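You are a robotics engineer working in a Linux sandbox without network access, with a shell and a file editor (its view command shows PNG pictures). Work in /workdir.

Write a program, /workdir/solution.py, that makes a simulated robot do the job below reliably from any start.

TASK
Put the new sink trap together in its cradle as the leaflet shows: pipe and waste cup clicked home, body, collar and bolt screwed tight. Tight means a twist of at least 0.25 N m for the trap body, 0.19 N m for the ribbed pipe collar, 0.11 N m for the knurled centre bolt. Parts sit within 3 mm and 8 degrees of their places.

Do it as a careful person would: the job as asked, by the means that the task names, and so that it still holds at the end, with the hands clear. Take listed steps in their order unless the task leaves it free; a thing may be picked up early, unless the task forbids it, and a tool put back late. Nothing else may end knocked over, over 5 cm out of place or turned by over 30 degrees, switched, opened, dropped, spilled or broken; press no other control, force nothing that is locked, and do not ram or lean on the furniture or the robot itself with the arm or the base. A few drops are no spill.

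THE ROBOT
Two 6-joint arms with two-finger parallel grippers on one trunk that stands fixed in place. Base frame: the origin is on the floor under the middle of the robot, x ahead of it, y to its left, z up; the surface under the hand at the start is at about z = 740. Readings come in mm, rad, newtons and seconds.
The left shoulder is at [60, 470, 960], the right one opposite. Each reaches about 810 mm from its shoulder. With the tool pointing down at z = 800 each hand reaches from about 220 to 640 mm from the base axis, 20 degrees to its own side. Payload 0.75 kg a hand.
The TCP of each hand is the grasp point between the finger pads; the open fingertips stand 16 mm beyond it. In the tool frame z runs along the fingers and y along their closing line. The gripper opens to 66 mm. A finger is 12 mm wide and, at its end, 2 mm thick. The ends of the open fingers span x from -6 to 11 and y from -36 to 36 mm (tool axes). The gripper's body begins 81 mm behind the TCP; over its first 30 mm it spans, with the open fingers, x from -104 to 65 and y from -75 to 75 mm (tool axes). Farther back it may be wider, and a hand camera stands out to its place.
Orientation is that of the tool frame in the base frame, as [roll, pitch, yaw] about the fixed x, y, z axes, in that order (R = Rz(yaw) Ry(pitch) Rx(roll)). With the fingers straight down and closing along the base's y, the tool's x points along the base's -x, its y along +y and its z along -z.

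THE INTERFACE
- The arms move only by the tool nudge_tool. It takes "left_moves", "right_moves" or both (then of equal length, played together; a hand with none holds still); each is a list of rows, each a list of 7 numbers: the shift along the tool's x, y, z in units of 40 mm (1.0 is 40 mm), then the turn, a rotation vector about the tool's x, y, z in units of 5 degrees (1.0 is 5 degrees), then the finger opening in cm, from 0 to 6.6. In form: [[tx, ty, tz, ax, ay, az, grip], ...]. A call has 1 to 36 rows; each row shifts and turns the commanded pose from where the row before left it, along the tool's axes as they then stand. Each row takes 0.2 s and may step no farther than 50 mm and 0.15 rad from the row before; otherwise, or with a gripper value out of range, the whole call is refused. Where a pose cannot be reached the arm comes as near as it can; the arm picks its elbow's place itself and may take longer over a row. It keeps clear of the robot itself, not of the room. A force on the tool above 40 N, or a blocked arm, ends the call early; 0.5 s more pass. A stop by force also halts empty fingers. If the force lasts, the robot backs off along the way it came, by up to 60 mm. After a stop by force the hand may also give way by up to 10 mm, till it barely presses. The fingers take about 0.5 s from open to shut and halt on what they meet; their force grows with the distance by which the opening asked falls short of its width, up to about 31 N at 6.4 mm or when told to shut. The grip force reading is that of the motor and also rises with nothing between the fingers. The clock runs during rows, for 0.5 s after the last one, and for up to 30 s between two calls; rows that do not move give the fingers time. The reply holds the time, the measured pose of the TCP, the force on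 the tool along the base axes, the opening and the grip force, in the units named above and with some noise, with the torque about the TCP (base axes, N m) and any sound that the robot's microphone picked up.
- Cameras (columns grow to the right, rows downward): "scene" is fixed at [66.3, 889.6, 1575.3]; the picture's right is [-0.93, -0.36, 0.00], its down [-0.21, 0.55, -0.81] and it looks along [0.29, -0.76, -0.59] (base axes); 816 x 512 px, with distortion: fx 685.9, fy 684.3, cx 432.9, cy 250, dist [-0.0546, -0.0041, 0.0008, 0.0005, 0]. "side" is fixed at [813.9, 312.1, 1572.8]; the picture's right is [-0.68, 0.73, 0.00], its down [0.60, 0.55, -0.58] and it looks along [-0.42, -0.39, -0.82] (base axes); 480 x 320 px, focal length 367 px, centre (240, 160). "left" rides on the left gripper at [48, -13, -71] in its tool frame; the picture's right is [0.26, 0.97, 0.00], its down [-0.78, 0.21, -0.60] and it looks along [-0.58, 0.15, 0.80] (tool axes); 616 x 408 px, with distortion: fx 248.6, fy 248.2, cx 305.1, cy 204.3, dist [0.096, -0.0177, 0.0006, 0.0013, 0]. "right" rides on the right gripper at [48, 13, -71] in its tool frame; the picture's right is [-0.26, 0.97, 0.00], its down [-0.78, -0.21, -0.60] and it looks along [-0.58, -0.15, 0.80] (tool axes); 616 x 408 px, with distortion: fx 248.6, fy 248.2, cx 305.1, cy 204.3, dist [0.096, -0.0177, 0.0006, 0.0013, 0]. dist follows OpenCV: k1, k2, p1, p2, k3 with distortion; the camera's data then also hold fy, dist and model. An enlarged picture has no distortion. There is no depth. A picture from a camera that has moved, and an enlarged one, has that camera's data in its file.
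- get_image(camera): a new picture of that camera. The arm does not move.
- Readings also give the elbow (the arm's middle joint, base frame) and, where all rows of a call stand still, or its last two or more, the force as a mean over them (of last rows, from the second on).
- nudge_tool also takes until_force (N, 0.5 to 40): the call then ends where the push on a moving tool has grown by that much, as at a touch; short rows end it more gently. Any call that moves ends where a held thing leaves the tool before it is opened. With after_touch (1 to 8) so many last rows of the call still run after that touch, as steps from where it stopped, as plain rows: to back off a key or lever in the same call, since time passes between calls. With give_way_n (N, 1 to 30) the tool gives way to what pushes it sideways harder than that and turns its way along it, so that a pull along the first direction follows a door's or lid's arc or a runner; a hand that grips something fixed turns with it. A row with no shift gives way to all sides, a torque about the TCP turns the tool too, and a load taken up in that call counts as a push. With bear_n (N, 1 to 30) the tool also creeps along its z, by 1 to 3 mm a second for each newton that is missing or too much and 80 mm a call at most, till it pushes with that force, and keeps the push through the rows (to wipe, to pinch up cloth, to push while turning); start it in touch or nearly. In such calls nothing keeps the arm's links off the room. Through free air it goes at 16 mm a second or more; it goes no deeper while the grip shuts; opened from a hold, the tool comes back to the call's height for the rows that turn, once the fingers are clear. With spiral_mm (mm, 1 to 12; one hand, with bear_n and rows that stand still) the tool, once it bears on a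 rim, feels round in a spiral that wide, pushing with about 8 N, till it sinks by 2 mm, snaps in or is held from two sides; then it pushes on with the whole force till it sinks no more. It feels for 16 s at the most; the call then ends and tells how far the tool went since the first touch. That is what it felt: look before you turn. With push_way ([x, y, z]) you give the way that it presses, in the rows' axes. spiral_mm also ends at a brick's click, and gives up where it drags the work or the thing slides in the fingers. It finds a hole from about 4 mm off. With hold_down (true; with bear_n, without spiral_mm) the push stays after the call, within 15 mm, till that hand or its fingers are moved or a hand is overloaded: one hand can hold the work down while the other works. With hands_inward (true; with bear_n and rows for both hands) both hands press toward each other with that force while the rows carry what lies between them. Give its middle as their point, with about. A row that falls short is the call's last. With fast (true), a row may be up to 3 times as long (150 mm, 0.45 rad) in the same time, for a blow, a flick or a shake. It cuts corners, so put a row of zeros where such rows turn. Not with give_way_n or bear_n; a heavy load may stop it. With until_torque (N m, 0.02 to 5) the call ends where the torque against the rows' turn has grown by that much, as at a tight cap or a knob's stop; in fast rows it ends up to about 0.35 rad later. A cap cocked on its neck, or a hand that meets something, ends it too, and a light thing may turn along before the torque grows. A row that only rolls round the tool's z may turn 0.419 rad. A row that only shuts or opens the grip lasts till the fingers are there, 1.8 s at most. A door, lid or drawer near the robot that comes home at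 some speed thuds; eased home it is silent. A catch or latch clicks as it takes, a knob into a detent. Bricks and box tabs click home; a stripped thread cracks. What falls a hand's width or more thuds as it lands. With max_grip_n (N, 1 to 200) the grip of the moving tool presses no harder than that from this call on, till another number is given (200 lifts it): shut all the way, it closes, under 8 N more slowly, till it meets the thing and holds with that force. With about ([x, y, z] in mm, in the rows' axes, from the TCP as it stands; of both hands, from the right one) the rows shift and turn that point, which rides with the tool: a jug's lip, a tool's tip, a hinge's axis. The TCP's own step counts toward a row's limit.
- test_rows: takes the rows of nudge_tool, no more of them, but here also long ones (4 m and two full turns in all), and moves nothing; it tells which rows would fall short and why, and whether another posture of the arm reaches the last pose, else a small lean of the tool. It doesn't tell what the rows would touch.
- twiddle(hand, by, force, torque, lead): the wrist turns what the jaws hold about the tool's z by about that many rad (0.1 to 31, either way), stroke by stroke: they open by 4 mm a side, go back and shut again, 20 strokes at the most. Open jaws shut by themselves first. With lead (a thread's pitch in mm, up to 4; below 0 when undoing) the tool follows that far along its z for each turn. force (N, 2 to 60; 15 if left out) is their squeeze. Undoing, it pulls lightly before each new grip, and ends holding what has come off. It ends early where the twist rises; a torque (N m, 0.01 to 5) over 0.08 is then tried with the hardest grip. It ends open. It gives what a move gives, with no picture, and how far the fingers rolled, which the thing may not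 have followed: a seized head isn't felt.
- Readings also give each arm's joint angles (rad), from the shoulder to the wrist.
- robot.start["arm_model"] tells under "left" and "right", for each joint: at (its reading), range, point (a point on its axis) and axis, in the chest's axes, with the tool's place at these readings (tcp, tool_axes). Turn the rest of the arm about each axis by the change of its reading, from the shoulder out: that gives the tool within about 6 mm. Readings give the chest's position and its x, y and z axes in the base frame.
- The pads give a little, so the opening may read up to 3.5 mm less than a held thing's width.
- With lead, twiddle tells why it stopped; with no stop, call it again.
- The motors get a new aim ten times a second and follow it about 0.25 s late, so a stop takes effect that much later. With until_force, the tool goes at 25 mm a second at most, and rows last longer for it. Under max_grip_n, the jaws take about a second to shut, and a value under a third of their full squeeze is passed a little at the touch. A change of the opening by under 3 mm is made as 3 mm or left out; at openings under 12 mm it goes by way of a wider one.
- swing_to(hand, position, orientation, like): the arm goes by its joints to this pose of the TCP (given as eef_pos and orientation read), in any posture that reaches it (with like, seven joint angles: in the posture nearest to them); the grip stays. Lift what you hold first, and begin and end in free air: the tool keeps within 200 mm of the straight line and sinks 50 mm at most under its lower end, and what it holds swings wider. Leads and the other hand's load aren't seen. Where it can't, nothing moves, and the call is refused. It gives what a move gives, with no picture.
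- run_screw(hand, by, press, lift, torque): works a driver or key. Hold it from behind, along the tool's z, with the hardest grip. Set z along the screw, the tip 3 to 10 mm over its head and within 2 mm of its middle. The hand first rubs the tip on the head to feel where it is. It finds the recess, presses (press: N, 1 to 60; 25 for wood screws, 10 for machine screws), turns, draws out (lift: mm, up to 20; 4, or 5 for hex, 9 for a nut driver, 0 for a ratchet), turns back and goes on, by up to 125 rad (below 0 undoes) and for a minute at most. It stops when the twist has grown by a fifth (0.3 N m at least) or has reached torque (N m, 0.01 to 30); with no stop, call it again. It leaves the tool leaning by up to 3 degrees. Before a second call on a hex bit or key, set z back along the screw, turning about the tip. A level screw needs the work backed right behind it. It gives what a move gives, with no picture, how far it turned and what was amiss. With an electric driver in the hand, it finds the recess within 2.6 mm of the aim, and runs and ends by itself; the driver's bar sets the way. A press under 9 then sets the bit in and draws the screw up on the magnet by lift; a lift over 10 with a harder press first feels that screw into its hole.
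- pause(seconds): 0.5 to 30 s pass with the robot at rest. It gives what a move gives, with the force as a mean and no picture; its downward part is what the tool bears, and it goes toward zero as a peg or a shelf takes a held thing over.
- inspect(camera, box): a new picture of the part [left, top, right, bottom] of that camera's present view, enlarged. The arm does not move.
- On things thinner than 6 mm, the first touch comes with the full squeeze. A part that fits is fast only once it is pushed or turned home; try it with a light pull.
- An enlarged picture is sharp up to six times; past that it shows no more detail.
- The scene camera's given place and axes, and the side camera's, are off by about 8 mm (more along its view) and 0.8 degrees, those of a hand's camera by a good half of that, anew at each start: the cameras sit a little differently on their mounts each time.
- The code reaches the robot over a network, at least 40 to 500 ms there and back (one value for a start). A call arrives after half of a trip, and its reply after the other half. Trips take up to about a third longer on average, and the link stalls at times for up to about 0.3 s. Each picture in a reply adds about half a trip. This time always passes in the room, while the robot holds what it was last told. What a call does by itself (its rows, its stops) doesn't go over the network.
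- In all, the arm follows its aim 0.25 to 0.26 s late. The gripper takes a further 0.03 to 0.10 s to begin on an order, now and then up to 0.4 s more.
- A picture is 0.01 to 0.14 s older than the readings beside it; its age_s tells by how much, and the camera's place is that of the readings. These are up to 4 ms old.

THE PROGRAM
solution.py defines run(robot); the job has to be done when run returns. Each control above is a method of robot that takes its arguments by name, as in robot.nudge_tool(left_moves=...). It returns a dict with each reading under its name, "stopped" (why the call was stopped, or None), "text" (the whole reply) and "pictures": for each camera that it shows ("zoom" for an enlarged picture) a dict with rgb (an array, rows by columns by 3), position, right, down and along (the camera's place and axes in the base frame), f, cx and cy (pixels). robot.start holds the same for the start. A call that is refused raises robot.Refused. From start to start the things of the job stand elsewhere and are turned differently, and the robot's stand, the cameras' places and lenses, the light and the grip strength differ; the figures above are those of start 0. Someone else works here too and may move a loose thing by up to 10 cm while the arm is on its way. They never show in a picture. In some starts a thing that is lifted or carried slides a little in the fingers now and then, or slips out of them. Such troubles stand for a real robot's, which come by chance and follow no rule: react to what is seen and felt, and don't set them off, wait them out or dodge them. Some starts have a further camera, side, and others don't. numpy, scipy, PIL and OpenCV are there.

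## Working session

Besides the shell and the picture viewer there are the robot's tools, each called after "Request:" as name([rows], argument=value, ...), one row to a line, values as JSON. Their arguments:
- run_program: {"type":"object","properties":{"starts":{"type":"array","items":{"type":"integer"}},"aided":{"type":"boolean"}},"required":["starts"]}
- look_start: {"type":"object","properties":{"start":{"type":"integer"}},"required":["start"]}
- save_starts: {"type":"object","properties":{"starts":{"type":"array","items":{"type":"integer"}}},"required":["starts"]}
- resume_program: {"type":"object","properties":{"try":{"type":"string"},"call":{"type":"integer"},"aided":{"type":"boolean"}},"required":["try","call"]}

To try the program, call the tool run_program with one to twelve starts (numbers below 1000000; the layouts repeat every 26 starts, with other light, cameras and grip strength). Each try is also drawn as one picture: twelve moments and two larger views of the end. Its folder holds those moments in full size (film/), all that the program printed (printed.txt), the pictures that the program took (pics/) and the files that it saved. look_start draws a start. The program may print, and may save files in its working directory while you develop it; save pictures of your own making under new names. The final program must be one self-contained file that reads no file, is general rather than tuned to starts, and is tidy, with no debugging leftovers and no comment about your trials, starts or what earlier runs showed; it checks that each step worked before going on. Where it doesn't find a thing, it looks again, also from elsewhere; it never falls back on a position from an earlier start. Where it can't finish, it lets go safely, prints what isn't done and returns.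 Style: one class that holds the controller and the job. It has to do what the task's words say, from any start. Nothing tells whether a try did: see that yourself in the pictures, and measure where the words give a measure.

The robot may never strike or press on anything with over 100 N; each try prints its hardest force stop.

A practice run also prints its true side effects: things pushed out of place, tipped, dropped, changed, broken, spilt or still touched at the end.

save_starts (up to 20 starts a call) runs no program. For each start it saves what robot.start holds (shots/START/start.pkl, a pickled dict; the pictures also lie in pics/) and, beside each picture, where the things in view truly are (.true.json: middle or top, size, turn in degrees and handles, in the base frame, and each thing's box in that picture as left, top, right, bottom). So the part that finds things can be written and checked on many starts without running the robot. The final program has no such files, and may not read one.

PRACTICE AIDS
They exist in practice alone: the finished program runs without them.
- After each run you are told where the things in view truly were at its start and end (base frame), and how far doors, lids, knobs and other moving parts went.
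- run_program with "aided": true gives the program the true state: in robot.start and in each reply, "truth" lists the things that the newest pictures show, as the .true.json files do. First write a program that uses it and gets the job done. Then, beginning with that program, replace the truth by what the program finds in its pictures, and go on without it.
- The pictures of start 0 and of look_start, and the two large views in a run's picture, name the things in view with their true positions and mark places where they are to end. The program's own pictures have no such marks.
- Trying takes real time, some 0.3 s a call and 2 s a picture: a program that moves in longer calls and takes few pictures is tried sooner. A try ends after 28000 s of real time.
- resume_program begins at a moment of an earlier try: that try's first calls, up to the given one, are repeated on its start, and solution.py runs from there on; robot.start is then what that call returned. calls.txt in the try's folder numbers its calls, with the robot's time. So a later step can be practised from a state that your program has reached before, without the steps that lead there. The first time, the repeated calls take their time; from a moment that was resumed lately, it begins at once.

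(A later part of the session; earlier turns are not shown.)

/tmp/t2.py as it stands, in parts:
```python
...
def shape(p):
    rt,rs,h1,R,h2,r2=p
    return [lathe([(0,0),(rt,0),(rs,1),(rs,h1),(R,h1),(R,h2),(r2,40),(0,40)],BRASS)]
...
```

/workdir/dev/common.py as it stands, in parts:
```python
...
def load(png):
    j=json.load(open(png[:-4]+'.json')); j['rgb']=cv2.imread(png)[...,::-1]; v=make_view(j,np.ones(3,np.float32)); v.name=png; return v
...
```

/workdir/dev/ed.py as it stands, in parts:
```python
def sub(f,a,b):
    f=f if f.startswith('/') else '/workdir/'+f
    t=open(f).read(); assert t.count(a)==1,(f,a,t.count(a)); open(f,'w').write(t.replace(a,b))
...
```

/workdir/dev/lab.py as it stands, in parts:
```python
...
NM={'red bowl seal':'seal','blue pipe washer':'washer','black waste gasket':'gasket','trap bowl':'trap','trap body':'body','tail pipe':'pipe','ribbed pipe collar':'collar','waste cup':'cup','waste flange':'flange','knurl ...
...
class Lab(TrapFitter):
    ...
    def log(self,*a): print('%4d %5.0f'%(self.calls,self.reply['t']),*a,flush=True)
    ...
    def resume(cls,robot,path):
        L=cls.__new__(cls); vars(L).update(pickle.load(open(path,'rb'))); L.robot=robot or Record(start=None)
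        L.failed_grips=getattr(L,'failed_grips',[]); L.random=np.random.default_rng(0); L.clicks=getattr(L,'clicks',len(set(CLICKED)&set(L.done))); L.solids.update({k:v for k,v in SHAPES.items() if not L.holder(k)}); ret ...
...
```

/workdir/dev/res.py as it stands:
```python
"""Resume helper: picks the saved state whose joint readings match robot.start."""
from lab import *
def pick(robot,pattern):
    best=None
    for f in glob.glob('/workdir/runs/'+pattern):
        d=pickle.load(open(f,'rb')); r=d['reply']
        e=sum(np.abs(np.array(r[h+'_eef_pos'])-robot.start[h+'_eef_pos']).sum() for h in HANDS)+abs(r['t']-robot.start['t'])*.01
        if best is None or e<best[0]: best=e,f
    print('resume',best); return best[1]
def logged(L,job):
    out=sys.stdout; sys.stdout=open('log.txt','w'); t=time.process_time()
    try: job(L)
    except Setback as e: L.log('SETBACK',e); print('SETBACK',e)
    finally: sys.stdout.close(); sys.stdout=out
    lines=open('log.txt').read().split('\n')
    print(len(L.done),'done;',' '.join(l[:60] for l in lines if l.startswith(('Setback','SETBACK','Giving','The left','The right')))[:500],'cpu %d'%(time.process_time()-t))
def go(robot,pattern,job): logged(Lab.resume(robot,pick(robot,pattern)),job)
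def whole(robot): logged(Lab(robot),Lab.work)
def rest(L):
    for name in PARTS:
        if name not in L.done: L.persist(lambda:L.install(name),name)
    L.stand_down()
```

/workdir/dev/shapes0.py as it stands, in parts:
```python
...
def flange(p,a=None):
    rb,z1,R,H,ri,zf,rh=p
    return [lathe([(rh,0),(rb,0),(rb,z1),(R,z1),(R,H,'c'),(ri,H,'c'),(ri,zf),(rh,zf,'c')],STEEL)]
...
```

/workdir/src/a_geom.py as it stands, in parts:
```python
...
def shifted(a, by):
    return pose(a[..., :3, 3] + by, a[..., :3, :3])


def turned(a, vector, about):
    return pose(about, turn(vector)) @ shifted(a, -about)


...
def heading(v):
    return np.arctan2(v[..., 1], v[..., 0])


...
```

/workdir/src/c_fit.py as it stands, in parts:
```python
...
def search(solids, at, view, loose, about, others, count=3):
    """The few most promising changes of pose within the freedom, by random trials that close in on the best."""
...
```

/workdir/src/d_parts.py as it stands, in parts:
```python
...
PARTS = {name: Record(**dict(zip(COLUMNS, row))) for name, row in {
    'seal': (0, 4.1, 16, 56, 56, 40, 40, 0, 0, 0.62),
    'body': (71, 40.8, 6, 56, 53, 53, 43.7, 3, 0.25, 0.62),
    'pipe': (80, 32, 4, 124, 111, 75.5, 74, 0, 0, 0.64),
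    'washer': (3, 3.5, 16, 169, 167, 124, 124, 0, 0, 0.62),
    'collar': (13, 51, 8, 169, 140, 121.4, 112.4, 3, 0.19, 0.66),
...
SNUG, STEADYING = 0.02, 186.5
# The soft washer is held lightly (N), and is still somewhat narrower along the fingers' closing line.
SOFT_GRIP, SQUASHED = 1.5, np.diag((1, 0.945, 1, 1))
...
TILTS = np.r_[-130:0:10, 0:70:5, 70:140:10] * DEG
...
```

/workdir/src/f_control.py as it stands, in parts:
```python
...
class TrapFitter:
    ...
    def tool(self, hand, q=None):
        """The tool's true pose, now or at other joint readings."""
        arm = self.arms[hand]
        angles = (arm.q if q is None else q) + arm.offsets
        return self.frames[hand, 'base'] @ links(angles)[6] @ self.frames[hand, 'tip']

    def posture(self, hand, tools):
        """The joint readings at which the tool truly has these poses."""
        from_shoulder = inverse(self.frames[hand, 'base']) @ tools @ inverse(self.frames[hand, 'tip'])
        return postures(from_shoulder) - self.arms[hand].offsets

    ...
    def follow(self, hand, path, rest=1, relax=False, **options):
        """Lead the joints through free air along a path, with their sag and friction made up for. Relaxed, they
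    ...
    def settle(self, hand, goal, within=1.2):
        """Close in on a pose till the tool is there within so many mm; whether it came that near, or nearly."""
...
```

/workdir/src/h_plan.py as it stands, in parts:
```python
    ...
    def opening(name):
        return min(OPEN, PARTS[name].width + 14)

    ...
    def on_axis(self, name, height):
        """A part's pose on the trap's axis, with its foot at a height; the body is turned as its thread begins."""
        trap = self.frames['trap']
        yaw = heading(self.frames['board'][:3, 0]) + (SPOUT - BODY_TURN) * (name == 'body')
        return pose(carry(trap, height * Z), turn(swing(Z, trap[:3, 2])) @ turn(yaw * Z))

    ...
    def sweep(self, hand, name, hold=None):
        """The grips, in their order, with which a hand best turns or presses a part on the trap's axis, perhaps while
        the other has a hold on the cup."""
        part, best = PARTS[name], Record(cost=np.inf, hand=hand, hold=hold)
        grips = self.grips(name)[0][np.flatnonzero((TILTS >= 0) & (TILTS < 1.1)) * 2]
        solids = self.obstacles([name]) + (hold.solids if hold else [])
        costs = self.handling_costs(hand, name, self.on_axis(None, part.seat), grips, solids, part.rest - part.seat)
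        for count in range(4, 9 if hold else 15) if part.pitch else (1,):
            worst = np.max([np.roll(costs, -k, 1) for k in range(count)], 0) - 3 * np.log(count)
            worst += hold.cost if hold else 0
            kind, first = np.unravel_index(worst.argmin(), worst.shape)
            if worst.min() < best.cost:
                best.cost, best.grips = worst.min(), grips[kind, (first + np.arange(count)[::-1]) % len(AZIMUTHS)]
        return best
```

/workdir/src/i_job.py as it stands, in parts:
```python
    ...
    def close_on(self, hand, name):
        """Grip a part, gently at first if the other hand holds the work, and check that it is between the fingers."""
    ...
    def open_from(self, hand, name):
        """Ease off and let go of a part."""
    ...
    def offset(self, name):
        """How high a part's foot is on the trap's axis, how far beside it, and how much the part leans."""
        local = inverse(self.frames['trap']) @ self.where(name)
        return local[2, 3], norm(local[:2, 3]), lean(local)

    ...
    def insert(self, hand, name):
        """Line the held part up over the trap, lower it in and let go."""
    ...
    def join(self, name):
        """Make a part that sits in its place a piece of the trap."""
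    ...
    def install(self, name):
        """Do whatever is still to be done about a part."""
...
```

View /tmp/s.jpg

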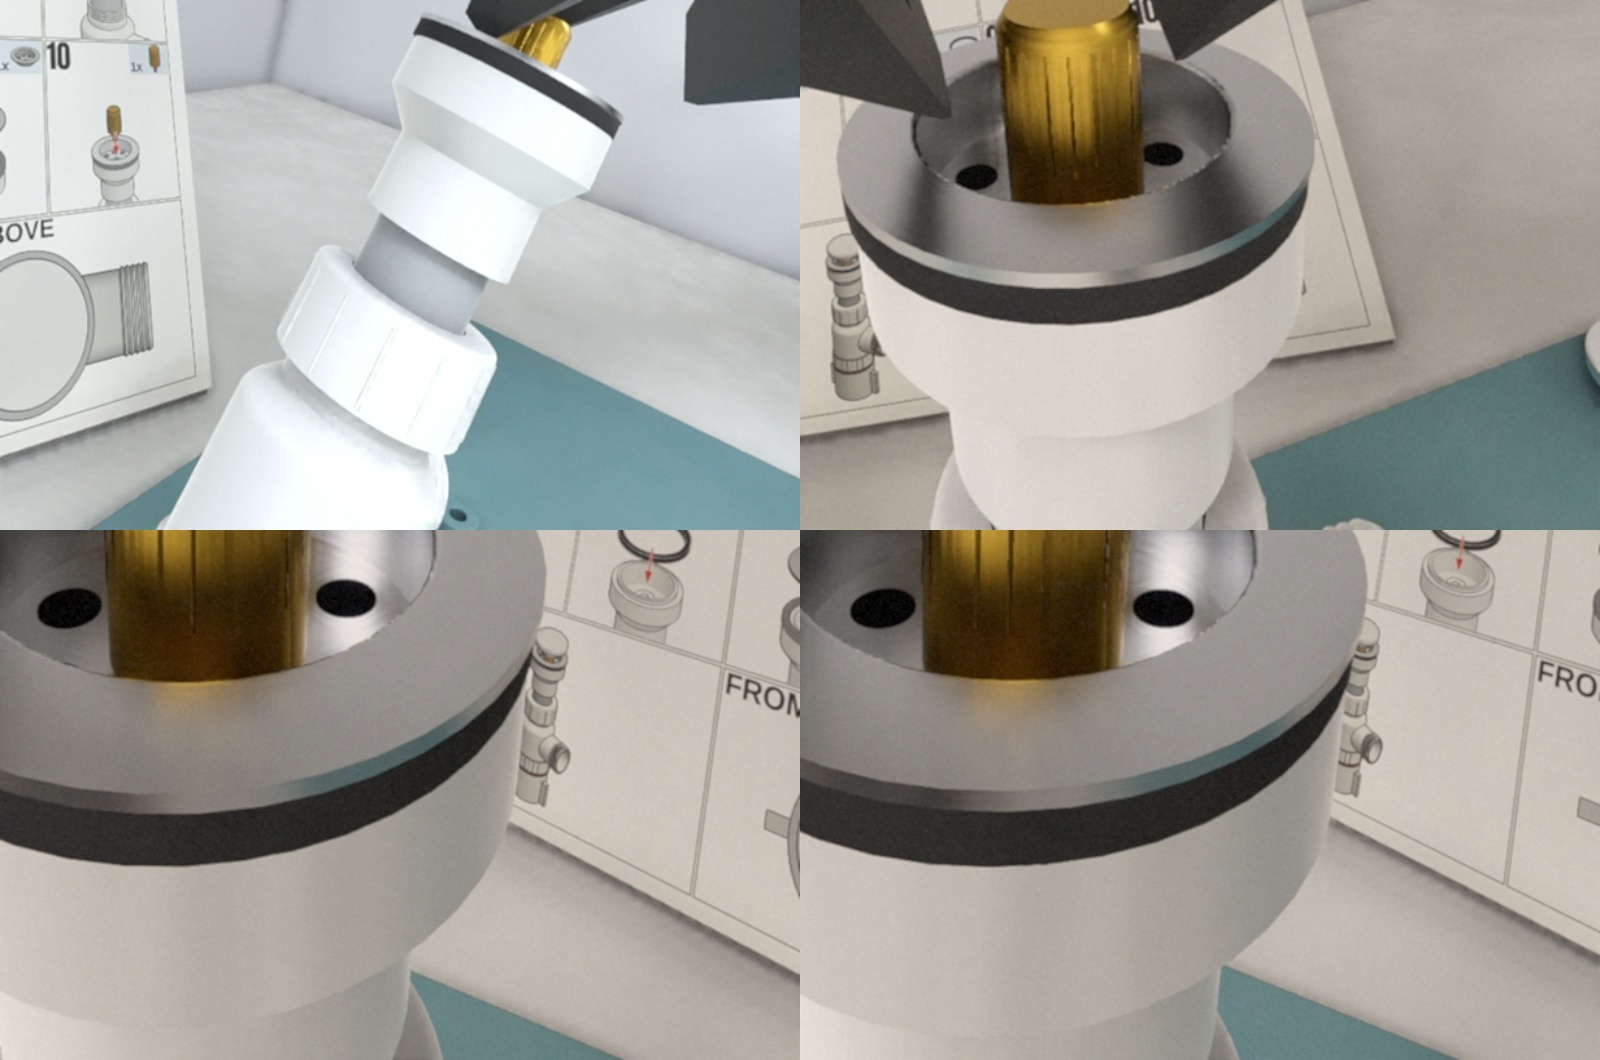

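```bash
cd /workdir && grep -B9 -A7 "^Setback" runs/074_start166/log.txt | cut -c1-210; echo ------; grep -B7 -A7 "^Setback" runs/074_start170/log.txt | cut -c1-210;  echo ------; grep -B12 -A6 "^Setback" runs/074_start172/log.txt | cut -c1-210; echo -----; grep -m1 -B12 -A6 "^Setback" runs/074_start167/log.txt | cut -c1-210
```

```text
 549   854   see flange right 0.74 n288 st0.4 at [ -0.6   0.3 188.2] tilt [ 0. -0.]  #203
 549   854 join flange [187.85   0.64   0.  ]
 549   854 ===== bolt
 549   854 plan bolt (False,) {} right 4.0 t55
 551   863   see bolt right 0.78 n109 st1.0 at [ 61.9 -87.6   0. ] tilt [-0.1  0.1]  #204
 553   866   see bolt right 0.71 n116 st1.0 at [ 62.  -87.5   0. ] tilt [-0.1  0. ]  #205
 555   868   settle True 1.3/-1.0 [-0.5 -0.1 -1. ] 0.2deg
 556   869   shut right bolt gap 16.4 gf 32 F [-3.1, -2.5, 1.2] Tz -0.02 tcp [ 60.1 -91.9  40.7]
 558   871   MISS bolt right 0.24 n100 st2.1 at [ 62.1 -88.   27.9] tilt [-0.1  0.4]  #206
Setback: the bolt did not come up.
 558   871 RECOVER bolt
 559   871   see bolt right 0.79 n110 st0.0 at [ 64.  -86.6  17.2] tilt [-3.4 -2.9]  #207
 559   871 ===== bolt
 562   880   see trap right 0.70 n123 st0.8 at [-1.4  0.2  0.3] tilt [ 0.1 -0.1] yaw -0.3 #208
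 562   880   see bolt right 0.81 n109 st0.0 at [ -1.4  -1.6 215.8] tilt [ 0.5 -0.2]  #209
 563   880   see trap left 0.65 n659 st1.0 at [-1.5  0.3  0.3] tilt [ 0.1 -0. ] yaw -0.3 #210
 563   880   see bolt left 0.82 n91 st2.8 at [ -0.8  -1.4 215.7] tilt [ 0.6 -0.1]  #211
 565   883   see trap left 0.66 n715 st0.8 at [-1.6  0.4  0.3] tilt [ 0.1 -0. ] yaw -0.3 #212
 565   883   see bolt left 0.81 n81 st0.3 at [ -0.2  -0.5 196.3] tilt [-0.3  0.1]  #213
 577   895   ! stopped in row 1 (right hand): the held thing left the tool; the commanded pose is now the measured one
Setback: the hand was held up.
 580   899 RECOVER bolt
 583   903   see trap left 0.64 n707 st0.6 at [-1.5  0.4  0.3] tilt [0.1 0.1] yaw -0.3 #214
 584   903   see trap right 0.54 n541 st8.3 at [-1.7 -0.   0.4] tilt [0.2 0. ] yaw -0.3 #215
 584   903   see bolt left 0.80 n76 st0.1 at [ -0.8   0.2 182.9] tilt [ 0.3 -0.3]  #216
 584   903   see bolt right 0.82 n101 st0.8 at [ -1.    0.3 182.8] tilt [ 0.1 -0.1]  #217
 584   903 ===== bolt
 584   903   sweep left -6.7 14 t30 az7
------
 637  1026 plan bolt (False,) {} right 2.3 t35
 639  1044   see bolt right 0.71 n112 st1.6 at [ 93.9 -86.8  -0.3] tilt [-0.  -0.2]  #220
 641  1046   see bolt right 0.78 n114 st2.3 at [ 93.9 -86.8  -0.2] tilt [-0.1 -0.2]  #221
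 642  1048   settle True  [ 0.6 -0.3  0.6] 0.2deg
 643  1049   shut right bolt gap 16.4 gf 33 F [-4.4, -1.9, 2.4] Tz 0.01 tcp [ 92.8 -87.7  43.3]
 645  1051   see bolt right 0.81 n95 st0.1 at [ 92.6 -86.   27.9] tilt [-0.3 -0.1]  #222
 646  1053   ! heard: thud stopped in row 6 (right hand): the held thing left the tool; the commanded pose is now the measured one
Setback: the arm was stopped on its way.
 649  1057 RECOVER bolt
 655  1073   see bolt right 0.60 n122 st0.0 at [ 81.2 -85.    9.1] tilt [-57.2  -3.4]  #223
 655  1073   see bolt right 0.62 n118 st0.3 at [ 81.3 -84.9   8.9] tilt [-57.2  -3.5]  #224
 655  1073 recognise bolt True 0.41@(49,-85)T11 0.10@(210,-116)T0 0.06@(4,-42)T0 0.43@(50,-84)T12 0.17@(231,-113)T25 0.06@(4,-42)T0 28
 655  1073 ===== bolt
 655  1073 plan bolt (False,) {} right 14.2 t-80 via(-115,-43 lying)
 657  1096   see bolt right 0.53 n118 st0.6 at [ 80.9 -85.4   8.9] tilt [-57.2  -3.5]  #225
------
 255   520   see trap left 0.72 n171 st1.2 at [ 0.2 -0.3 -0. ] tilt [-0.1  0.1] yaw 0.6 #119
 255   520   see washer left 0.73 n103 st0.3 at [ -0.    1.1 191.2] tilt [0.5 0.2]  #120
 256   520   see trap right 0.73 n331 st0.6 at [ 0.2 -0.3 -0. ] tilt [-0.1  0. ] yaw 0.7 #121
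 256   520   see washer right 0.90 n93 st0.9 at [ -0.1   1.1 191.4] tilt [0.6 0.3]  #122
 258   523   see trap right 0.76 n374 st1.8 at [ 0.2 -0.3 -0. ] tilt [-0.1 -0. ] yaw 0.8 #123
 258   523   see washer right 0.91 n96 st1.9 at [ -1.3  -2.6 179.3] tilt [0.  0.3]  #124
 268   534   lower gate 0.0: 2.6/13.0 0.9/7.6 1.1/7.1 0.7/2.3 0.4/2.1 0.8/2.8 1.3/1.7 1.1/1.3 0.4/1.8 0.8/-1.2 -> 0.2/-0.5 F [-3.2, 4.2, -0.8] gap 3.6
 268   534   open left washer at [ -0.2  -0.1 165.8] gap 3.6 gf 3 F [-3.2, 4.2, -0.8] Tz -0.03 tcp [-13.4 -11.2 187.5]
 272   539   see trap right 0.76 n264 st2.9 at [ 0.2 -0.1  0. ] tilt [-0.1  0. ] yaw 0.8 #125
 273   539   see trap left 0.53 n188 st1.3 at [ 0.1 -0.2  0. ] tilt [-0.2 -0. ] yaw 0.9 #126
 273   539   see washer right 0.94 n148 st0.3 at [ -0.2  -0.7 164.1] tilt [  4.9 -21.9]  #127
 273   539   see washer left 0.82 n131 st0.6 at [ -0.3  -0.7 164.1] tilt [  4.9 -21.8]  #128
Setback: the washer is not on its way to its seat.
 273   539 RECOVER washer
 276   550   see trap left 0.53 n277 st1.4 at [ 0.1 -0.2  0. ] tilt [-0.2 -0.2] yaw 0.9 #129
 277   550   see trap right 0.69 n212 st0.3 at [ 0.1 -0.1  0. ] tilt [-0.2 -0.2] yaw 0.9 #130
 277   550   see washer left 0.89 n86 st0.1 at [ -0.3  -0.8 163.9] tilt [  5.  -22.3]  #131
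 277   550   see washer right 0.89 n141 st0.9 at [ -0.2  -1.  163.9] tilt [  4.9 -22. ]  #132
 277   550 ===== washer
-----
  39    99   see trap left 0.73 n307 st2.3 at [-0.2 -0.7 -0. ] tilt [0.1 0. ] yaw -0.4 #45
  39    99   see seal left 0.86 n151 st0.0 at [-1.7  0.9 82.4] tilt [ 0.1 -0.4]  #46
  40    99   see trap right 0.76 n316 st0.2 at [-0.2 -0.7 -0. ] tilt [-0.  0.] yaw -0.4 #47
  40    99   see seal right 0.87 n158 st3.0 at [-2.   1.2 82.8] tilt [ 0.2 -0.4]  #48
  42   102   see trap right 0.70 n249 st0.1 at [-0.1 -0.8 -0. ] tilt [-0.1  0. ] yaw -0.4 #49
  42   102   see seal right 0.86 n160 st1.7 at [-0.5  0.1 62. ] tilt [-0.  -0.2]  #50
  55   116   lower gate 0.0: 1.0/5.0 1.0/3.5 1.0/2.9 0.5/1.5 0.6/0.5 0.7/0.0 0.6/-0.5 0.1/-0.7 0.2/-0.7 0.8/1.3 0.7/0.9 1.1/-0.9 0.9/-0.8 -> 0.6/-0.3 F [-3.9, 4.4, 1.0] gap 3.1
  55   116   open left seal at [-0.7 -0.8 56.7] gap 3.1 gf 31 F [-3.9, 4.4, 1.0] Tz 0.01 tcp [-23.1 -15.8  74.7]
  59   122   see trap right 0.82 n243 st2.4 at [-0.  -0.7 -0. ] tilt [-0.1  0.1] yaw -0.4 #51
  60   122   see trap left 0.67 n339 st0.4 at [-0.2 -0.7 -0. ] tilt [-0.1  0.1] yaw -0.4 #52
  60   122   see seal right 0.80 n185 st0.5 at [ 0.5 -0.5 49.9] tilt [  8.6 -16.2]  #53
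  60   122   see seal left 0.87 n151 st4.2 at [ 0.2 -1.4 50. ] tilt [  8.7 -16.1]  #54
Setback: the seal is not on its way to its seat.
  60   122 RECOVER seal
  63   134   see trap left 0.67 n280 st0.4 at [-0.1 -0.6 -0. ] tilt [-0.1  0.1] yaw -0.4 #55
  64   134   see trap right 0.76 n331 st0.4 at [-0.2 -0.7 -0. ] tilt [-0.1  0.1] yaw -0.4 #56
  64   134   see seal left 0.68 n143 st0.4 at [ 0.1 -1.6 50. ] tilt [  8.3 -15.6]  #57
  64   134   see seal right 0.86 n182 st3.3 at [ 0.2 -1.4 49.9] tilt [  8.5 -15.9]  #58
  64   134 ===== seal
```

```bash
cd /workdir && python - <<'E'
import sys; sys.path.insert(0,'dev')
from ed import *
sub('src/h_plan.py',"""        return min(OPEN, PARTS[name].width + 14)""","""        return BOLT_OPENING if name == 'bolt' else min(OPEN, PARTS[name].width + 14)""")
sub('src/h_plan.py',"""        grips = self.grips(name)[0][np.flatnonzero((TILTS >= 0) & (TILTS < 1.1)) * 2]
""","""        grips = self.grips(name)[0][np.flatnonzero((TILTS >= 0) & (TILTS < 1.1)) * 2]
        grips = shifted(grips, BOLT_RISE * (name == 'bolt') * Z)
""")
sub('src/d_parts.py',"""# The soft washer is held""","""# The bolt sinks into the flange. A narrow opening, and a higher grip for turning, keep the fingertips off its edge.
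BOLT_OPENING, BOLT_RISE = 28.0, 3.0
# The soft washer is held""")
E
cat > solution.py <<'E'
import sys; sys.path.insert(0,'/workdir/dev')
from res import *
def run(robot): go(robot,'074_start167/at_*_bolt.pkl',rest)
E
```

```text
(no output)
```

Request:
resume_program(try="074_start167", call=680)

```text
start 167: the program ran to its end; ended at 1807 s after 339 calls; force stops 0; side effects: none; picture: runs/075_start167/film.png
truly, at the start (base frame, mm): red bowl seal middle [400.0, 135.0, 761.0], turned -90.0 degrees; blue pipe washer middle [535.0, 155.0, 762.0], turned -90.0 degrees; black waste gasket middle [395.0, -180.0, 761.0], turned -90.0 degrees; waste flange middle [308.0, -322.0, 755.0], turned 101.0 degrees; domed stopper middle [605.0, -234.0, 761.0], turned -121.0 degrees; trap body middle [357.0, 271.0, 790.0], turned 81.0 degrees; tail pipe middle [615.0, 146.0, 797.0], turned -31.0 degrees; ribbed pipe collar middle [341.0, -60.0, 761.0], turned 94.0 degrees; waste cup middle [478.0, -168.0, 773.0], turned -176.0 degrees; knurled centre bolt middle [580.0, 69.0, 770.0], turned -161.0 degrees; teal trap board middle [480.0, -5.0, 755.0], turned -90.0 degrees; trap bowl middle [525.0, -5.0, 778.0], turned -90.0 degrees
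truly, at the end (base frame, mm): red bowl seal middle [526.0, -5.0, 792.0], turned -115.0 degrees; blue pipe washer middle [525.0, -5.0, 877.0], turned -136.0 degrees; black waste gasket middle [525.0, -6.0, 948.0], turned -150.0 degrees; waste flange middle [525.0, -5.0, 945.0], turned -32.0 degrees; domed stopper middle [525.0, -6.0, 966.0], turned -62.0 degrees; trap body middle [525.0, -20.0, 834.0], turned -91.0 degrees; tail pipe middle [525.0, -6.0, 872.0], turned -29.0 degrees; ribbed pipe collar middle [525.0, -6.0, 874.0], turned 138.0 degrees; waste cup middle [525.0, -6.0, 925.0], turned -121.0 degrees; knurled centre bolt middle [525.0, -6.0, 947.0], turned -148.0 degrees
resume (np.float64(0.8099999999999936), '/workdir/runs/074_start167/at_0680_bolt.pkl')
10 done;  cpu 39
```

```bash
cd /workdir/runs/075_start167; awk '/stroke bolt/{n++} n>=19' log.txt | cut -c1-190 | head -44; python - <<'E'
import re,sys
L=[l for l in open('log.txt') if ' bolt ' in l and 'see' in l]
print(' '.join(re.search(r'#(\d+)',l).group(1) for l in L))
E
```

```text
 850  1554   stroke bolt 90 z 177.8 yaw 104 gap 16.1 4 idle 0.07 False
 856  1566   stroke bolt 90 z 177.6 yaw 14 gap 16.1 8 idle 0.07 False
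 860  1572   see trap left 0.66 n668 st0.1 at [-1.1 -0.2  0.1] tilt [0. 0.] yaw -0.4 #307
 860  1572   see bolt left 0.71 n68 st0.0 at [ -0.8  -0.8 177.7] tilt [ 0.2 -0.3]  #308
 874  1590   stroke bolt 90 z 177.3 yaw -76 gap 16.1 5 3 8 5 4 0 3 3 6 4 4 8 idle 0.06 False
 891  1612   stroke bolt 90 z 177.0 yaw -166 gap 16.4 5 7 7 5 3 1 1 5 6 9 5 3 idle 0.06 False
 908  1635   stroke bolt 90 z 176.8 yaw 104 gap 16.1 3 11 2 3 0 -1 1 2 6 7 5 11 idle 0.05 False
 912  1641   see trap left 0.66 n663 st1.1 at [-1.3 -0.2  0.1] tilt [-0.1  0. ] yaw -0.4 #309
 912  1641   see bolt left 0.72 n66 st0.3 at [ -1.   -0.9 176.9] tilt [ 0.1 -0.4]  #310
 928  1661   stroke bolt 90 z 176.5 yaw 11 gap 16.1 6 8 2 5 6 1 3 8 11 10 15 11 14 12 idle 0.05 False
 935  1671   stroke bolt 90 z 176.5 yaw 3 gap 16.4 18 14 idle 0.05 True
 935  1671   press True 0 N gap 16.4 gf 31 F [6.9, 5.3, 4.2] Tz 0.14 tcp [ -2.6  -7.6 222.9]
 939  1676   see trap left 0.66 n694 st1.2 at [-1.1 -0.4  0.1] tilt [ 0. -0.] yaw -0.4 #311
 940  1676   see trap right 0.57 n355 st0.2 at [-1.2 -0.4  0.1] tilt [0.1 0. ] yaw -0.4 #312
 940  1676   see bolt left 0.70 n66 st0.1 at [ -1.1  -0.6 176.9] tilt [ 0.3 -0.3]  #313
 940  1676   see bolt right 0.69 n80 st0.5 at [ -0.9  -1.  176.8] tilt [ 0.2 -0. ]  #314
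 942  1684   see trap left 0.65 n332 st2.7 at [-1.  -0.6  0.1] tilt [0.1 0.1] yaw -0.4 #315
 944  1686   see trap left 0.56 n327 st0.4 at [-1.1 -0.6  0.1] tilt [0.1 0. ] yaw -0.4 #316
 945  1689   settle True  [ 0.5 -0.5 -0.2] 0.3deg
 947  1692   hold left [-0.01 -0.94 -0.34] gap 56.7 gf 30 F [0.6, -1.1, 0.0] Tz 0.14 tcp [  0.2   4.8 191.9]
 949  1694   see trap right 0.58 n347 st2.8 at [-0.9 -0.6  0.1] tilt [0.4 0. ] yaw -0.4 #317
 949  1694   see bolt right 0.68 n82 st7.7 at [ -0.9  -1.2 176.8] tilt [ 0.3 -0.1]  #318
 952  1699   settle True 0.4/0.8 0.5/0.8 [-0.1 -0.  -0.6] 0.3deg
 968  1717   stroke bolt 52 z 176.6 yaw -50 gap 16.4 25 20 19 15 15 21 25 20 19 21 22 13 12 idle 0.07 False
 973  1724   settle True 1.3/0.4 1.1/0.3 [-0.   0.2  0.3] 0.4deg
 978  1731   stroke bolt 52 z 176.5 yaw -58 gap 16.4 24 26 idle 0.07 True
 979  1732   press True 0 N gap 16.4 gf 31 F [4.6, 4.7, 3.7] Tz 0.05 tcp [ -5.   -5.9 222.1]
 984  1739   see trap left 0.63 n357 st1.4 at [-1.5 -0.6  0.1] tilt [0.1 0.1] yaw -0.4 #319
 985  1739   see trap right 0.49 n396 st1.6 at [-1.6 -0.6  0.1] tilt [-0.   0.2] yaw -0.4 #320
 985  1739   see bolt left 0.67 n32 st0.0 at [ -1.5  -0.1 176.6] tilt [ 0.  -0.2]  #321
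 985  1739   see bolt right 0.74 n82 st0.3 at [ -1.6  -0.4 176.6] tilt [ 0.1 -0.1]  #322
 985  1739 join bolt [176.54   0.58   0.  ]
 985  1739 ===== stopper
 985  1739 plan stopper (False,) {} right 2.7 t35
 987  1748   see stopper right 0.58 n177 st0.5 at [  80.1 -229.4   -0.3] tilt [-0.6  0.3]  #323
 989  1751   see stopper right 0.61 n193 st2.8 at [  80.  -229.4   -0.3] tilt [-0.7  0.4]  #324
 990  1753   settle True  [ 0.7 -0.2  0.5] 0.2deg
 991  1754   shut right stopper gap 52.4 gf 31 F [-2.4, -1.8, 1.0] Tz 0.03 tcp [  79.2 -228.6   21.5]
 993  1756   see stopper right 0.59 n180 st0.3 at [  80.7 -229.6   29.5] tilt [-0.5  0.4]  #325
 996  1766   see trap right 0.48 n407 st0.5 at [-1.4 -0.3  0.1] tilt [-0.1  0.1] yaw -0.4 #326
 996  1766   see stopper right 0.39 n182 st0.9 at [ -5.2   0.3 239.5] tilt [0.7 1.7]  #327
 997  1766   see trap left 0.67 n632 st1.1 at [-1.5 -0.4  0.1] tilt [-0.1  0.1] yaw -0.4 #328
 997  1766   see stopper left 0.47 n139 st1.6 at [ -4.8   0.6 239.4] tilt [0.6 1.6]  #329
 999  1770   see trap left 0.66 n645 st0.4 at [-1.8 -0.4  0.1] tilt [-0.1  0.1] yaw -0.4 #330
268 269 270 272 274 276 278 280 282 284 288 291 292 294 296 298 300 302 304 306 308 310 313 314 318 321 322
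```

```bash
cd /workdir/runs; for d in 06[6-9]_* 07[0-5]_*; do [ -f $d/log.txt ] && { echo -n "$d: "; awk '/hold (left|right)/{f=1} f&&/stroke bolt/' $d/log.txt | sed -E 's/.*stroke bolt ([0-9]+) z ([0-9.]+) yaw (-?[0-9]+) gap [0-9.]+ (.*) idle ([0-9.]+) (True|False)/[\1 z\2 y\3: \4 i\5 \6]/' | tr '\n' ' '; echo; }; done | cut -c1-260
```

```text
066_start0: 
067_start107: 
068_start130: [52 z176.6 y-17: 20 18 25 25 i0.07 True] 
068_start131: [52 z176.4 y154: 3 17 24 26 i0.07 True] 
068_start133: [52 z176.6 y-113: 16 24 26 i0.07 True] 
068_start135: [52 z176.5 y-52: 14 24 24 i0.07 True] 
070_start136: [52 z176.3 y-85: 14 8 24 25 i0.07 True] 
070_start138: [52 z176.5 y-42: 15 20 18 22 30 29 i0.07 True] 
070_start143: [52 z176.4 y-126: 20 16 16 12 15 25 30 i0.07 True] 
070_start147: [52 z176.6 y-84: 21 20 14 14 26 24 i0.07 True] 
070_start150: [52 z176.5 y-106: 15 12 19 17 19 21 23 23 27 23 27 23 29 23 19 i0.07 False] [52 z176.4 y-165: 12 23 22 22 20 10 7 16 25 8 26 16 i0.08 False] [52 z176.7 y143: 14 11 21 23 19 17 17 13 11 24 i0.11 False] [52 z176.6 y110: 13 10 15 22 27 28 i0.11 True
070_start153: [52 z176.6 y-54: 20 14 9 19 23 24 20 19 14 8 13 i0.08 False] [52 z176.4 y-109: 22 22 17 14 6 30 20 23 20 20 18 13 10 i0.08 False] [52 z176.7 y-165: 23 13 15 12 24 21 27 25 20 22 17 12 i0.10 False] [52 z176.5 y142: 23 23 22 17 13 19 30 24 24 17 16
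071_start132: [52 z176.7 y-35: 15 27 31 i0.07 True] 
071_start137: [52 z176.4 y-171: 15 9 17 21 22 20 14 13 12 25 28 i0.08 True] 
071_start139: [52 z176.9 y-42: 17 17 17 16 19 17 7 20 21 27 25 i0.07 True] 
071_start142: [52 z176.4 y-135: 9 18 21 20 24 22 27 23 23 20 21 19 22 16 18 12 i0.08 False] [52 z176.3 y168: 20 15 1 11 24 28 19 23 19 18 12 12 i0.10 False] [52 z176.3 y128: 20 21 18 14 7 26 28 30 i0.10 True] 
071_start149: [52 z176.2 y-156: 18 13 20 22 14 12 17 25 25 i0.07 True] 
071_start154: [52 z176.7 y-170: 1 22 24 21 29 22 23 18 19 2 6 27 18 23 18 i0.06 False] [52 z176.6 y138: 12 13 22 26 22 18 17 14 11 12 23 i0.07 False] [52 z176.3 y115: 10 15 29 25 i0.07 True] 
072_start142: 
073_start142: 
074_start166: [52 z176.5 y-141: 19 13 6 13 27 28 i0.07 True] 
074_start167: 
074_start170: [52 z176.4 y-66: 11 12 21 22 26 8 26 24 33 17 37 36 i0.08 True] 
074_start171: [52 z176.5 y-14: 22 29 29 i0.07 True] 
074_start172: [52 z176.6 y-47: 19 14 13 19 17 22 18 30 19 23 28 25 i0.07 True] 
075_start167: [52 z176.6 y-50: 25 20 19 15 15 21 25 20 19 21 22 13 12 i0.07 False] [52 z176.5 y-58: 24 26 i0.07 True] 
```

```bash
cd /workdir/runs/075_start167; python - <<'E'
import sys; sys.path.insert(0,'/workdir/dev')
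from lab import *
fs=['dbg_%03d.jpg'%n for n in (304,306,308,310)]
ims=[]
for f in fs:
    im=cv2.imread(f); h,w=im.shape[:2]; ims.append(cv2.resize(im[int(h*.5):,int(w*.2):int(w*.7)],(600,int(600*h/w)),interpolation=cv2.INTER_CUBIC)[::-1,::-1])
cv2.imwrite('/tmp/s.jpg',np.vstack([np.hstack(ims[:2]),np.hstack(ims[2:])]))
E
```

```text
(no output)
```

View /tmp/s.jpg

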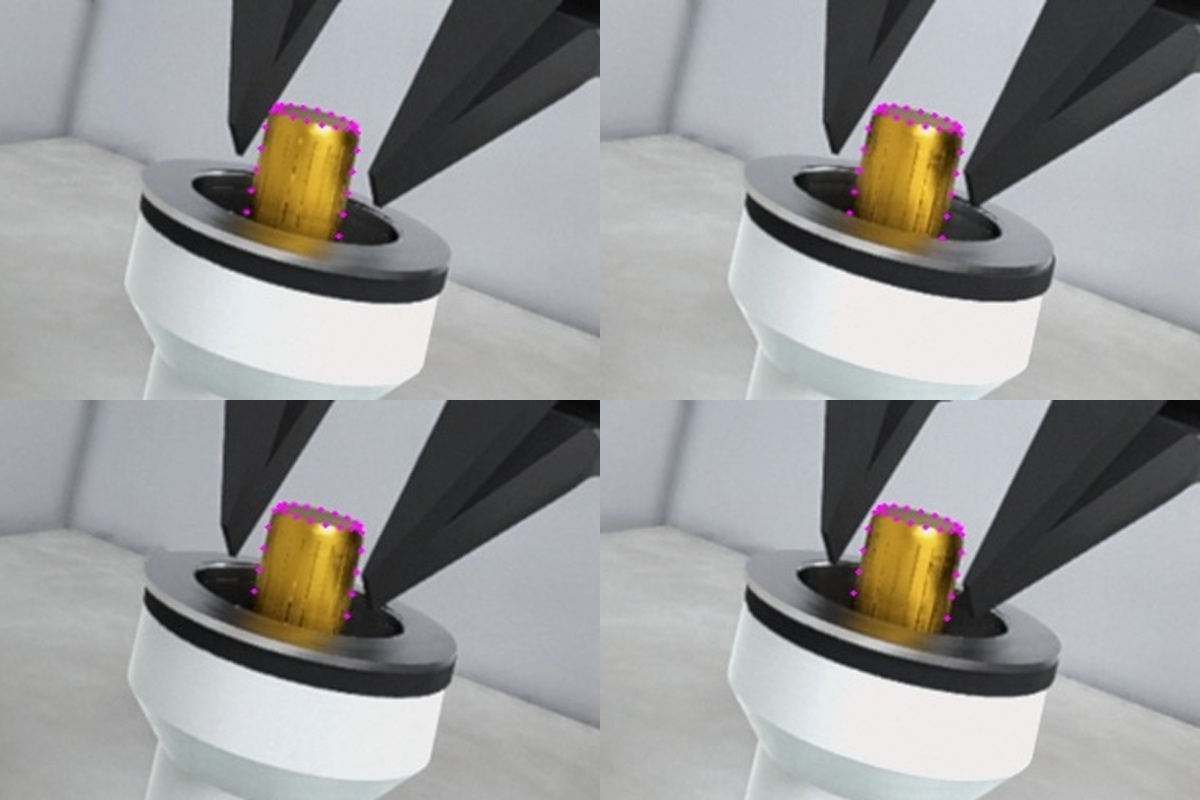

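```bash
cd /workdir/runs; for p in body collar; do for d in 07[0-4]_*; do [ -f $d/log.txt ] && grep -q "stroke $p" $d/log.txt && { echo -n "$d: "; grep "stroke $p" $d/log.txt | tail -1 | sed -E 's/.*stroke [a-z]+ ([0-9]+) z ([0-9.]+) yaw (-?[0-9]+) gap [0-9.]+ (.*) idle ([0-9.]+) (True|False)/[\1 z\2 y\3: \4 i\5 \6]/' | tr '\n' ' '; echo; }; done; done | cut -c1-160; ls ../dev
```

```text
070_start136: [97 z43.4 y-95: 6 9 26 49 51 i0.06 True] 
070_start138: [97 z43.7 y-92: 7 10 7 9 30 46 58 i0.07 True] 
070_start143: [97 z44.0 y-95: 9 7 22 35 57 58 i0.09 True] 
070_start147: [97 z43.6 y-98: 4 6 6 44 39 i0.06 True] 
070_start150: [97 z43.6 y-92: 9 9 9 16 46 47 i0.08 True] 
070_start153: [97 z43.9 y-59: 52 56 i0.07 True] 
071_start132: [90 z43.8 y-93: 10 35 60 69 i0.08 True] 
071_start137: [97 z43.5 y-95: 4 8 11 34 45 53 i0.05 True] 
071_start139: [90 z43.4 y-92: 8 14 48 59 i0.09 True] 
071_start142: [97 z43.7 y-92: 10 8 17 27 52 47 i0.06 True] 
071_start149: [97 z43.9 y-92: 8 6 8 21 37 44 i0.07 True] 
071_start154: [97 z43.0 y-95: 10 9 6 28 46 56 i0.06 True] 
074_start166: [97 z44.0 y-92: 9 7 6 10 38 38 i0.07 True] 
074_start167: [90 z43.6 y-109: 11 26 48 54 i0.08 True] 
074_start170: [97 z43.7 y-100: 9 9 5 3 31 49 59 i0.07 True] 
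074_start171: [90 z43.7 y-94: 10 20 31 53 60 i0.07 True] 
074_start172: [90 z44.0 y-90: 12 40 51 i0.09 True] 
070_start136: [97 z112.8 y-44: 35 39 i0.07 True] 
070_start138: [97 z112.2 y-115: 37 39 i0.06 True] 
070_start143: [97 z112.2 y-130: 31 35 39 i0.07 True] 
070_start147: [97 z112.6 y15: 36 29 35 41 i0.05 True] 
070_start150: [97 z112.4 y-72: 9 9 8 5 3 4 5 4 10 9 13 23 28 34 29 37 34 i0.07 True] 
070_start153: [97 z112.4 y-64: 7 10 9 9 6 6 3 8 5 11 15 24 29 33 31 40 33 i0.07 True] 
071_start132: [90 z112.7 y-23: 13 10 11 8 4 4 4 7 14 25 31 32 33 i0.07 True] 
071_start137: [97 z112.2 y-2: 25 33 29 36 34 i0.05 True] 
071_start139: [90 z112.7 y-112: 10 9 11 8 7 5 6 9 13 23 22 28 31 40 41 i0.09 True] 
071_start142: [97 z112.8 y-128: 38 38 i0.07 True] 
071_start149: [97 z112.0 y7: 23 34 38 i0.07 True] 
071_start154: [97 z112.8 y142: 39 35 i0.06 True] 
074_start166: [97 z112.2 y39: 33 33 i0.06 True] 
074_start167: [90 z112.8 y41: 7 10 4 7 5 3 6 8 12 23 27 32 31 37 42 i0.07 True] 
074_start170: [97 z113.0 y15: 41 39 i0.07 True] 
074_start171: [97 z113.0 y51: 37 43 i0.07 True] 
074_start172: [90 z113.1 y83: 10 9 9 9 6 4 6 5 12 20 25 10 40 42 i0.08 True] 
__pycache__
bundle.py
common.py
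ed.py
fake.py
kin.py
kin_1.pkl
kin_10.pkl
kin_15.pkl
kin_5.pkl
lab.py
last.sh
logged.py
plot.py
res.py
shapes0.py
sheet.py
state_body0.pkl
state_body1.pkl
state_body2.pkl
state_body3.pkl
state_body4.pkl
state_collar0.pkl
state_collar1.pkl
state_collar2.pkl
state_cup0.pkl
state_cup1.pkl
state_cup2.pkl
state_flange0.pkl
state_flange1.pkl
state_gasket0.pkl
state_gasket1.pkl
state_pipe0.pkl
state_pipe1.pkl
state_pipe2.pkl
state_seal0.pkl
state_seal1.pkl
state_seal2.pkl
state_seal3.pkl
state_seal4.pkl
state_washer0.pkl
state_washer1.pkl
state_washer2.pkl
t.py
t_askew.py
t_body.py
t_fake.py
t_finger.py
t_held.py
t_k.py
t_kin0.py
t_kin1.py
t_kin2.py
t_kin3.py
t_kin4.py
t_parts.py
t_plan.py
t_profile.py
t_rec.py
t_scan.py
t_servo.py
t_servo2.py
t_servo3.py
t_servo4.py
t_servo5.py
t_servo6.py
t_servo7.py
```

```bash
cd /workdir; python -c "
import json,glob
f=glob.glob('shots/3/pics/*scene*.true.json')[0]
d=json.load(open(f)); print([t for t in d['things'] if 'bolt' in t['name']])"; sed -n 70,110p dev/lab.py
```

```text
[{'name': 'knurled centre bolt', 'centre': [616.0, -15.0, 770.0], 'size': [18.0, 18.0, 40.0], 'yaw': 104.0, 'tilt': 0, 'foot_top_z': [750.0, 790.0], 'box': [381, 246, 391, 265]}]
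        ok=super().reach(hand,goal,*a,**k)
        if not ok: self.log('  NOWAY',hand,self.rel(goal))
        return ok
    def join(self,name):
        self.quiet=0; self.log('join',name,np.round(self.offset(name),2)); super().join(name)
    def recognise(self,name,views,spots):
        self.trials=[]; ok=super().recognise(name,views,spots); self.log('recognise',name,ok,' '.join(self.trials[:6]),len(self.trials)); return ok
    def try_out(self,name,at,views):
        r=super().try_out(name,at,views); getattr(self,'trials',[]).append('%.2f@(%d,%d)T%d'%(r.score,*self.rel(r.pose)[:2],lean(r.pose)/DEG)); return r
    def press(self,hand,name):
        c=self.calls; ok=super().press(hand,name); self.log('  press',ok,2+2*(self.calls-c-1),'N',self.st(hand)); return ok
    def lower(self,hand,point,goal,gate):
        self.tr=[]; self.pt=(point,goal); r=super().lower(hand,point,goal,gate); self.pt=None
        e=carry(self.tool(hand),point)-goal
        self.log('  lower gate %.1f:'%gate,' '.join(self.tr),'-> %.1f/%.1f'%(norm(e[:2]),e[2]),'F',self.reply[hand+'_contact_force'],'gap',self.arms[hand].gap); return r
    pt=None
    def steer(self,hand,shift,*a):
        if self.pt: e=carry(self.tool(hand),self.pt[0])-self.pt[1]; self.tr.append('%.1f/%.1f'%(norm(e[:2]),e[2]))
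        super().steer(hand,shift,*a)
    def tamp(self,name,wider):
        self.log('tamp',name,np.round(self.offset(name),2)); super().tamp(name,wider)
def picture_of(run,n):
    calls=[int(l.split()[0]) for l in open(f'/workdir/runs/{run}/calls.txt') if 'inspect' in l or 'get_image' in l]
    pics=sorted((f for f in glob.glob(f'/workdir/runs/{run}/pics/*.png') if not os.path.basename(f).startswith('000')),key=lambda f:int(os.path.basename(f).split('_')[0]))
    return pics[calls.index(n)]
```

```bash
cd /workdir; cat > dev/x_bolt.py <<'E'
from res import *
class Exp(Lab):
    rec=None
    def angles(self):
        r=self.robot.inspect(camera='scene',box=self.box); self.calls+=1; T={NM.get(t['name']):t for t in r['truth']}
        if 'bolt' not in T or 'cup' not in T:
            r=self.robot.get_image(camera=self.hand); self.calls+=1; T={NM.get(t['name']):t for t in r['truth']}
        return [T[n]['yaw'] if n in T else np.nan for n in ('bolt','cup','flange')]
    def bear(self,hand,tools,presses,**k):
        ok=super().bear(hand,tools,presses,**k)
        if self.rec is not None:
            self.hand=hand; r=self.reply; a=[np.nan]*3
            if self.arms[hand].opening==0:
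                p=self.robot.get_image(camera=hand); self.calls+=1; T={NM.get(t['name']):t for t in p['truth']}; a=[T[n]['yaw'] if n in T else np.nan for n in ('bolt','cup','flange')]
            lever=(self.tool(hand)[:3,3]-self.on_axis(None,210)[:3,3])/1000
            self.log('REC',self.rec,'hand %.1f'%(heading(self.tool(hand)[:3,1])/DEG),'bolt %s cup %s flange %s'%tuple(a),'rel %.0f'%((a[0]-a[1]+180)%360-180),'Tz %.2f'%r[hand+'_ft_torque'][2],'axis %.3f'%(r[hand+'_ft_torque'][2]+np.cross(lever,r[hand+'_contact_force'])[2]),'other %.2f'%r[OTHER[hand]+'_ft_torque'][2],'gf',r[hand+'_grip_force'],r[hand+'_contact_force'])
        return ok
    def stroke(self,hand,name,angle,idle,enough,careful):
        self.rec=getattr(self,'tag','run') if careful and self.offset(name)[0]<177.15 else None
        t=super().stroke(hand,name,angle,idle,enough,careful); self.rec=None; return t
    def screw(self,hand,name,grips,twist):
        t=super().screw(hand,name,grips,twist)
        if twist>.1:
            angle=(len(grips)-1)*AZIMUTHS[1]
            for tag in ('more','more','free','free'):
                self.open_from(hand,name); self.frames[name]=self.on_axis(None,176.6)
                tools=self.on_axis(None,176.6)@grips[::-1]; self.follow(hand,self.posture(hand,tools),rest=2); self.settle(hand,tools[-1],.8)
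                if tag=='more': self.close_on(hand,name)
                self.rec=tag; start=self.tool(hand); at=self.on_axis(None,176.6); press=4*(tag=='more')
                for a in np.arange(0,angle,3*DEG): self.bear(hand,turned(start,-a*at[:3,2],at[:3,3])[None],press)
                self.rec=None
        return t
def exp(robot,pattern): logged(Exp.resume(robot,pick(robot,pattern)),lambda L:L.install('bolt'))
E
cat > solution.py <<'E'
import sys; sys.path.insert(0,'/workdir/dev')
from x_bolt import *
def run(robot): exp(robot,'074_start167/at_*_bolt.pkl')
E
```

```text
(no output)
```

Request:
resume_program(try="074_start167", call=680, aided=true)

```text
start 167: the program ran to its end; ended at 1910 s after 507 calls; force stops 0; side effects: none; picture: runs/076_start167/film.png
truly, at the start (base frame, mm): red bowl seal middle [400.0, 135.0, 761.0], turned -90.0 degrees; blue pipe washer middle [535.0, 155.0, 762.0], turned -90.0 degrees; black waste gasket middle [395.0, -180.0, 761.0], turned -90.0 degrees; waste flange middle [308.0, -322.0, 755.0], turned 101.0 degrees; domed stopper middle [605.0, -234.0, 761.0], turned -121.0 degrees; trap body middle [357.0, 271.0, 790.0], turned 81.0 degrees; tail pipe middle [615.0, 146.0, 797.0], turned -31.0 degrees; ribbed pipe collar middle [341.0, -60.0, 761.0], turned 94.0 degrees; waste cup middle [478.0, -168.0, 773.0], turned -176.0 degrees; knurled centre bolt middle [580.0, 69.0, 770.0], turned -161.0 degrees; teal trap board middle [480.0, -5.0, 755.0], turned -90.0 degrees; trap bowl middle [525.0, -5.0, 778.0], turned -90.0 degrees
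truly, at the end (base frame, mm): black waste gasket middle [525.0, -6.0, 948.0], turned -147.0 degrees; waste flange middle [524.0, -5.0, 945.0], turned -29.0 degrees; domed stopper middle [605.0, -234.0, 761.0], turned -121.0 degrees; trap body middle [524.0, -20.0, 834.0], turned -91.0 degrees; tail pipe middle [525.0, -6.0, 872.0], turned -26.0 degrees; ribbed pipe collar middle [525.0, -6.0, 874.0], turned 139.0 degrees; waste cup middle [525.0, -6.0, 925.0], turned -118.0 degrees; knurled centre bolt middle [525.0, -6.0, 947.0], turned -151.0 degrees; trap bowl middle [525.0, -6.0, 778.0], turned -92.0 degrees; teal trap board middle [480.0, -5.0, 755.0], turned -90.0 degrees; leaflet middle [818.0, 16.0, 873.0], turned -103.0 degrees
resume (np.float64(0.8100000000000149), '/workdir/runs/074_start167/at_0680_bolt.pkl')
9 done;  cpu 30
```

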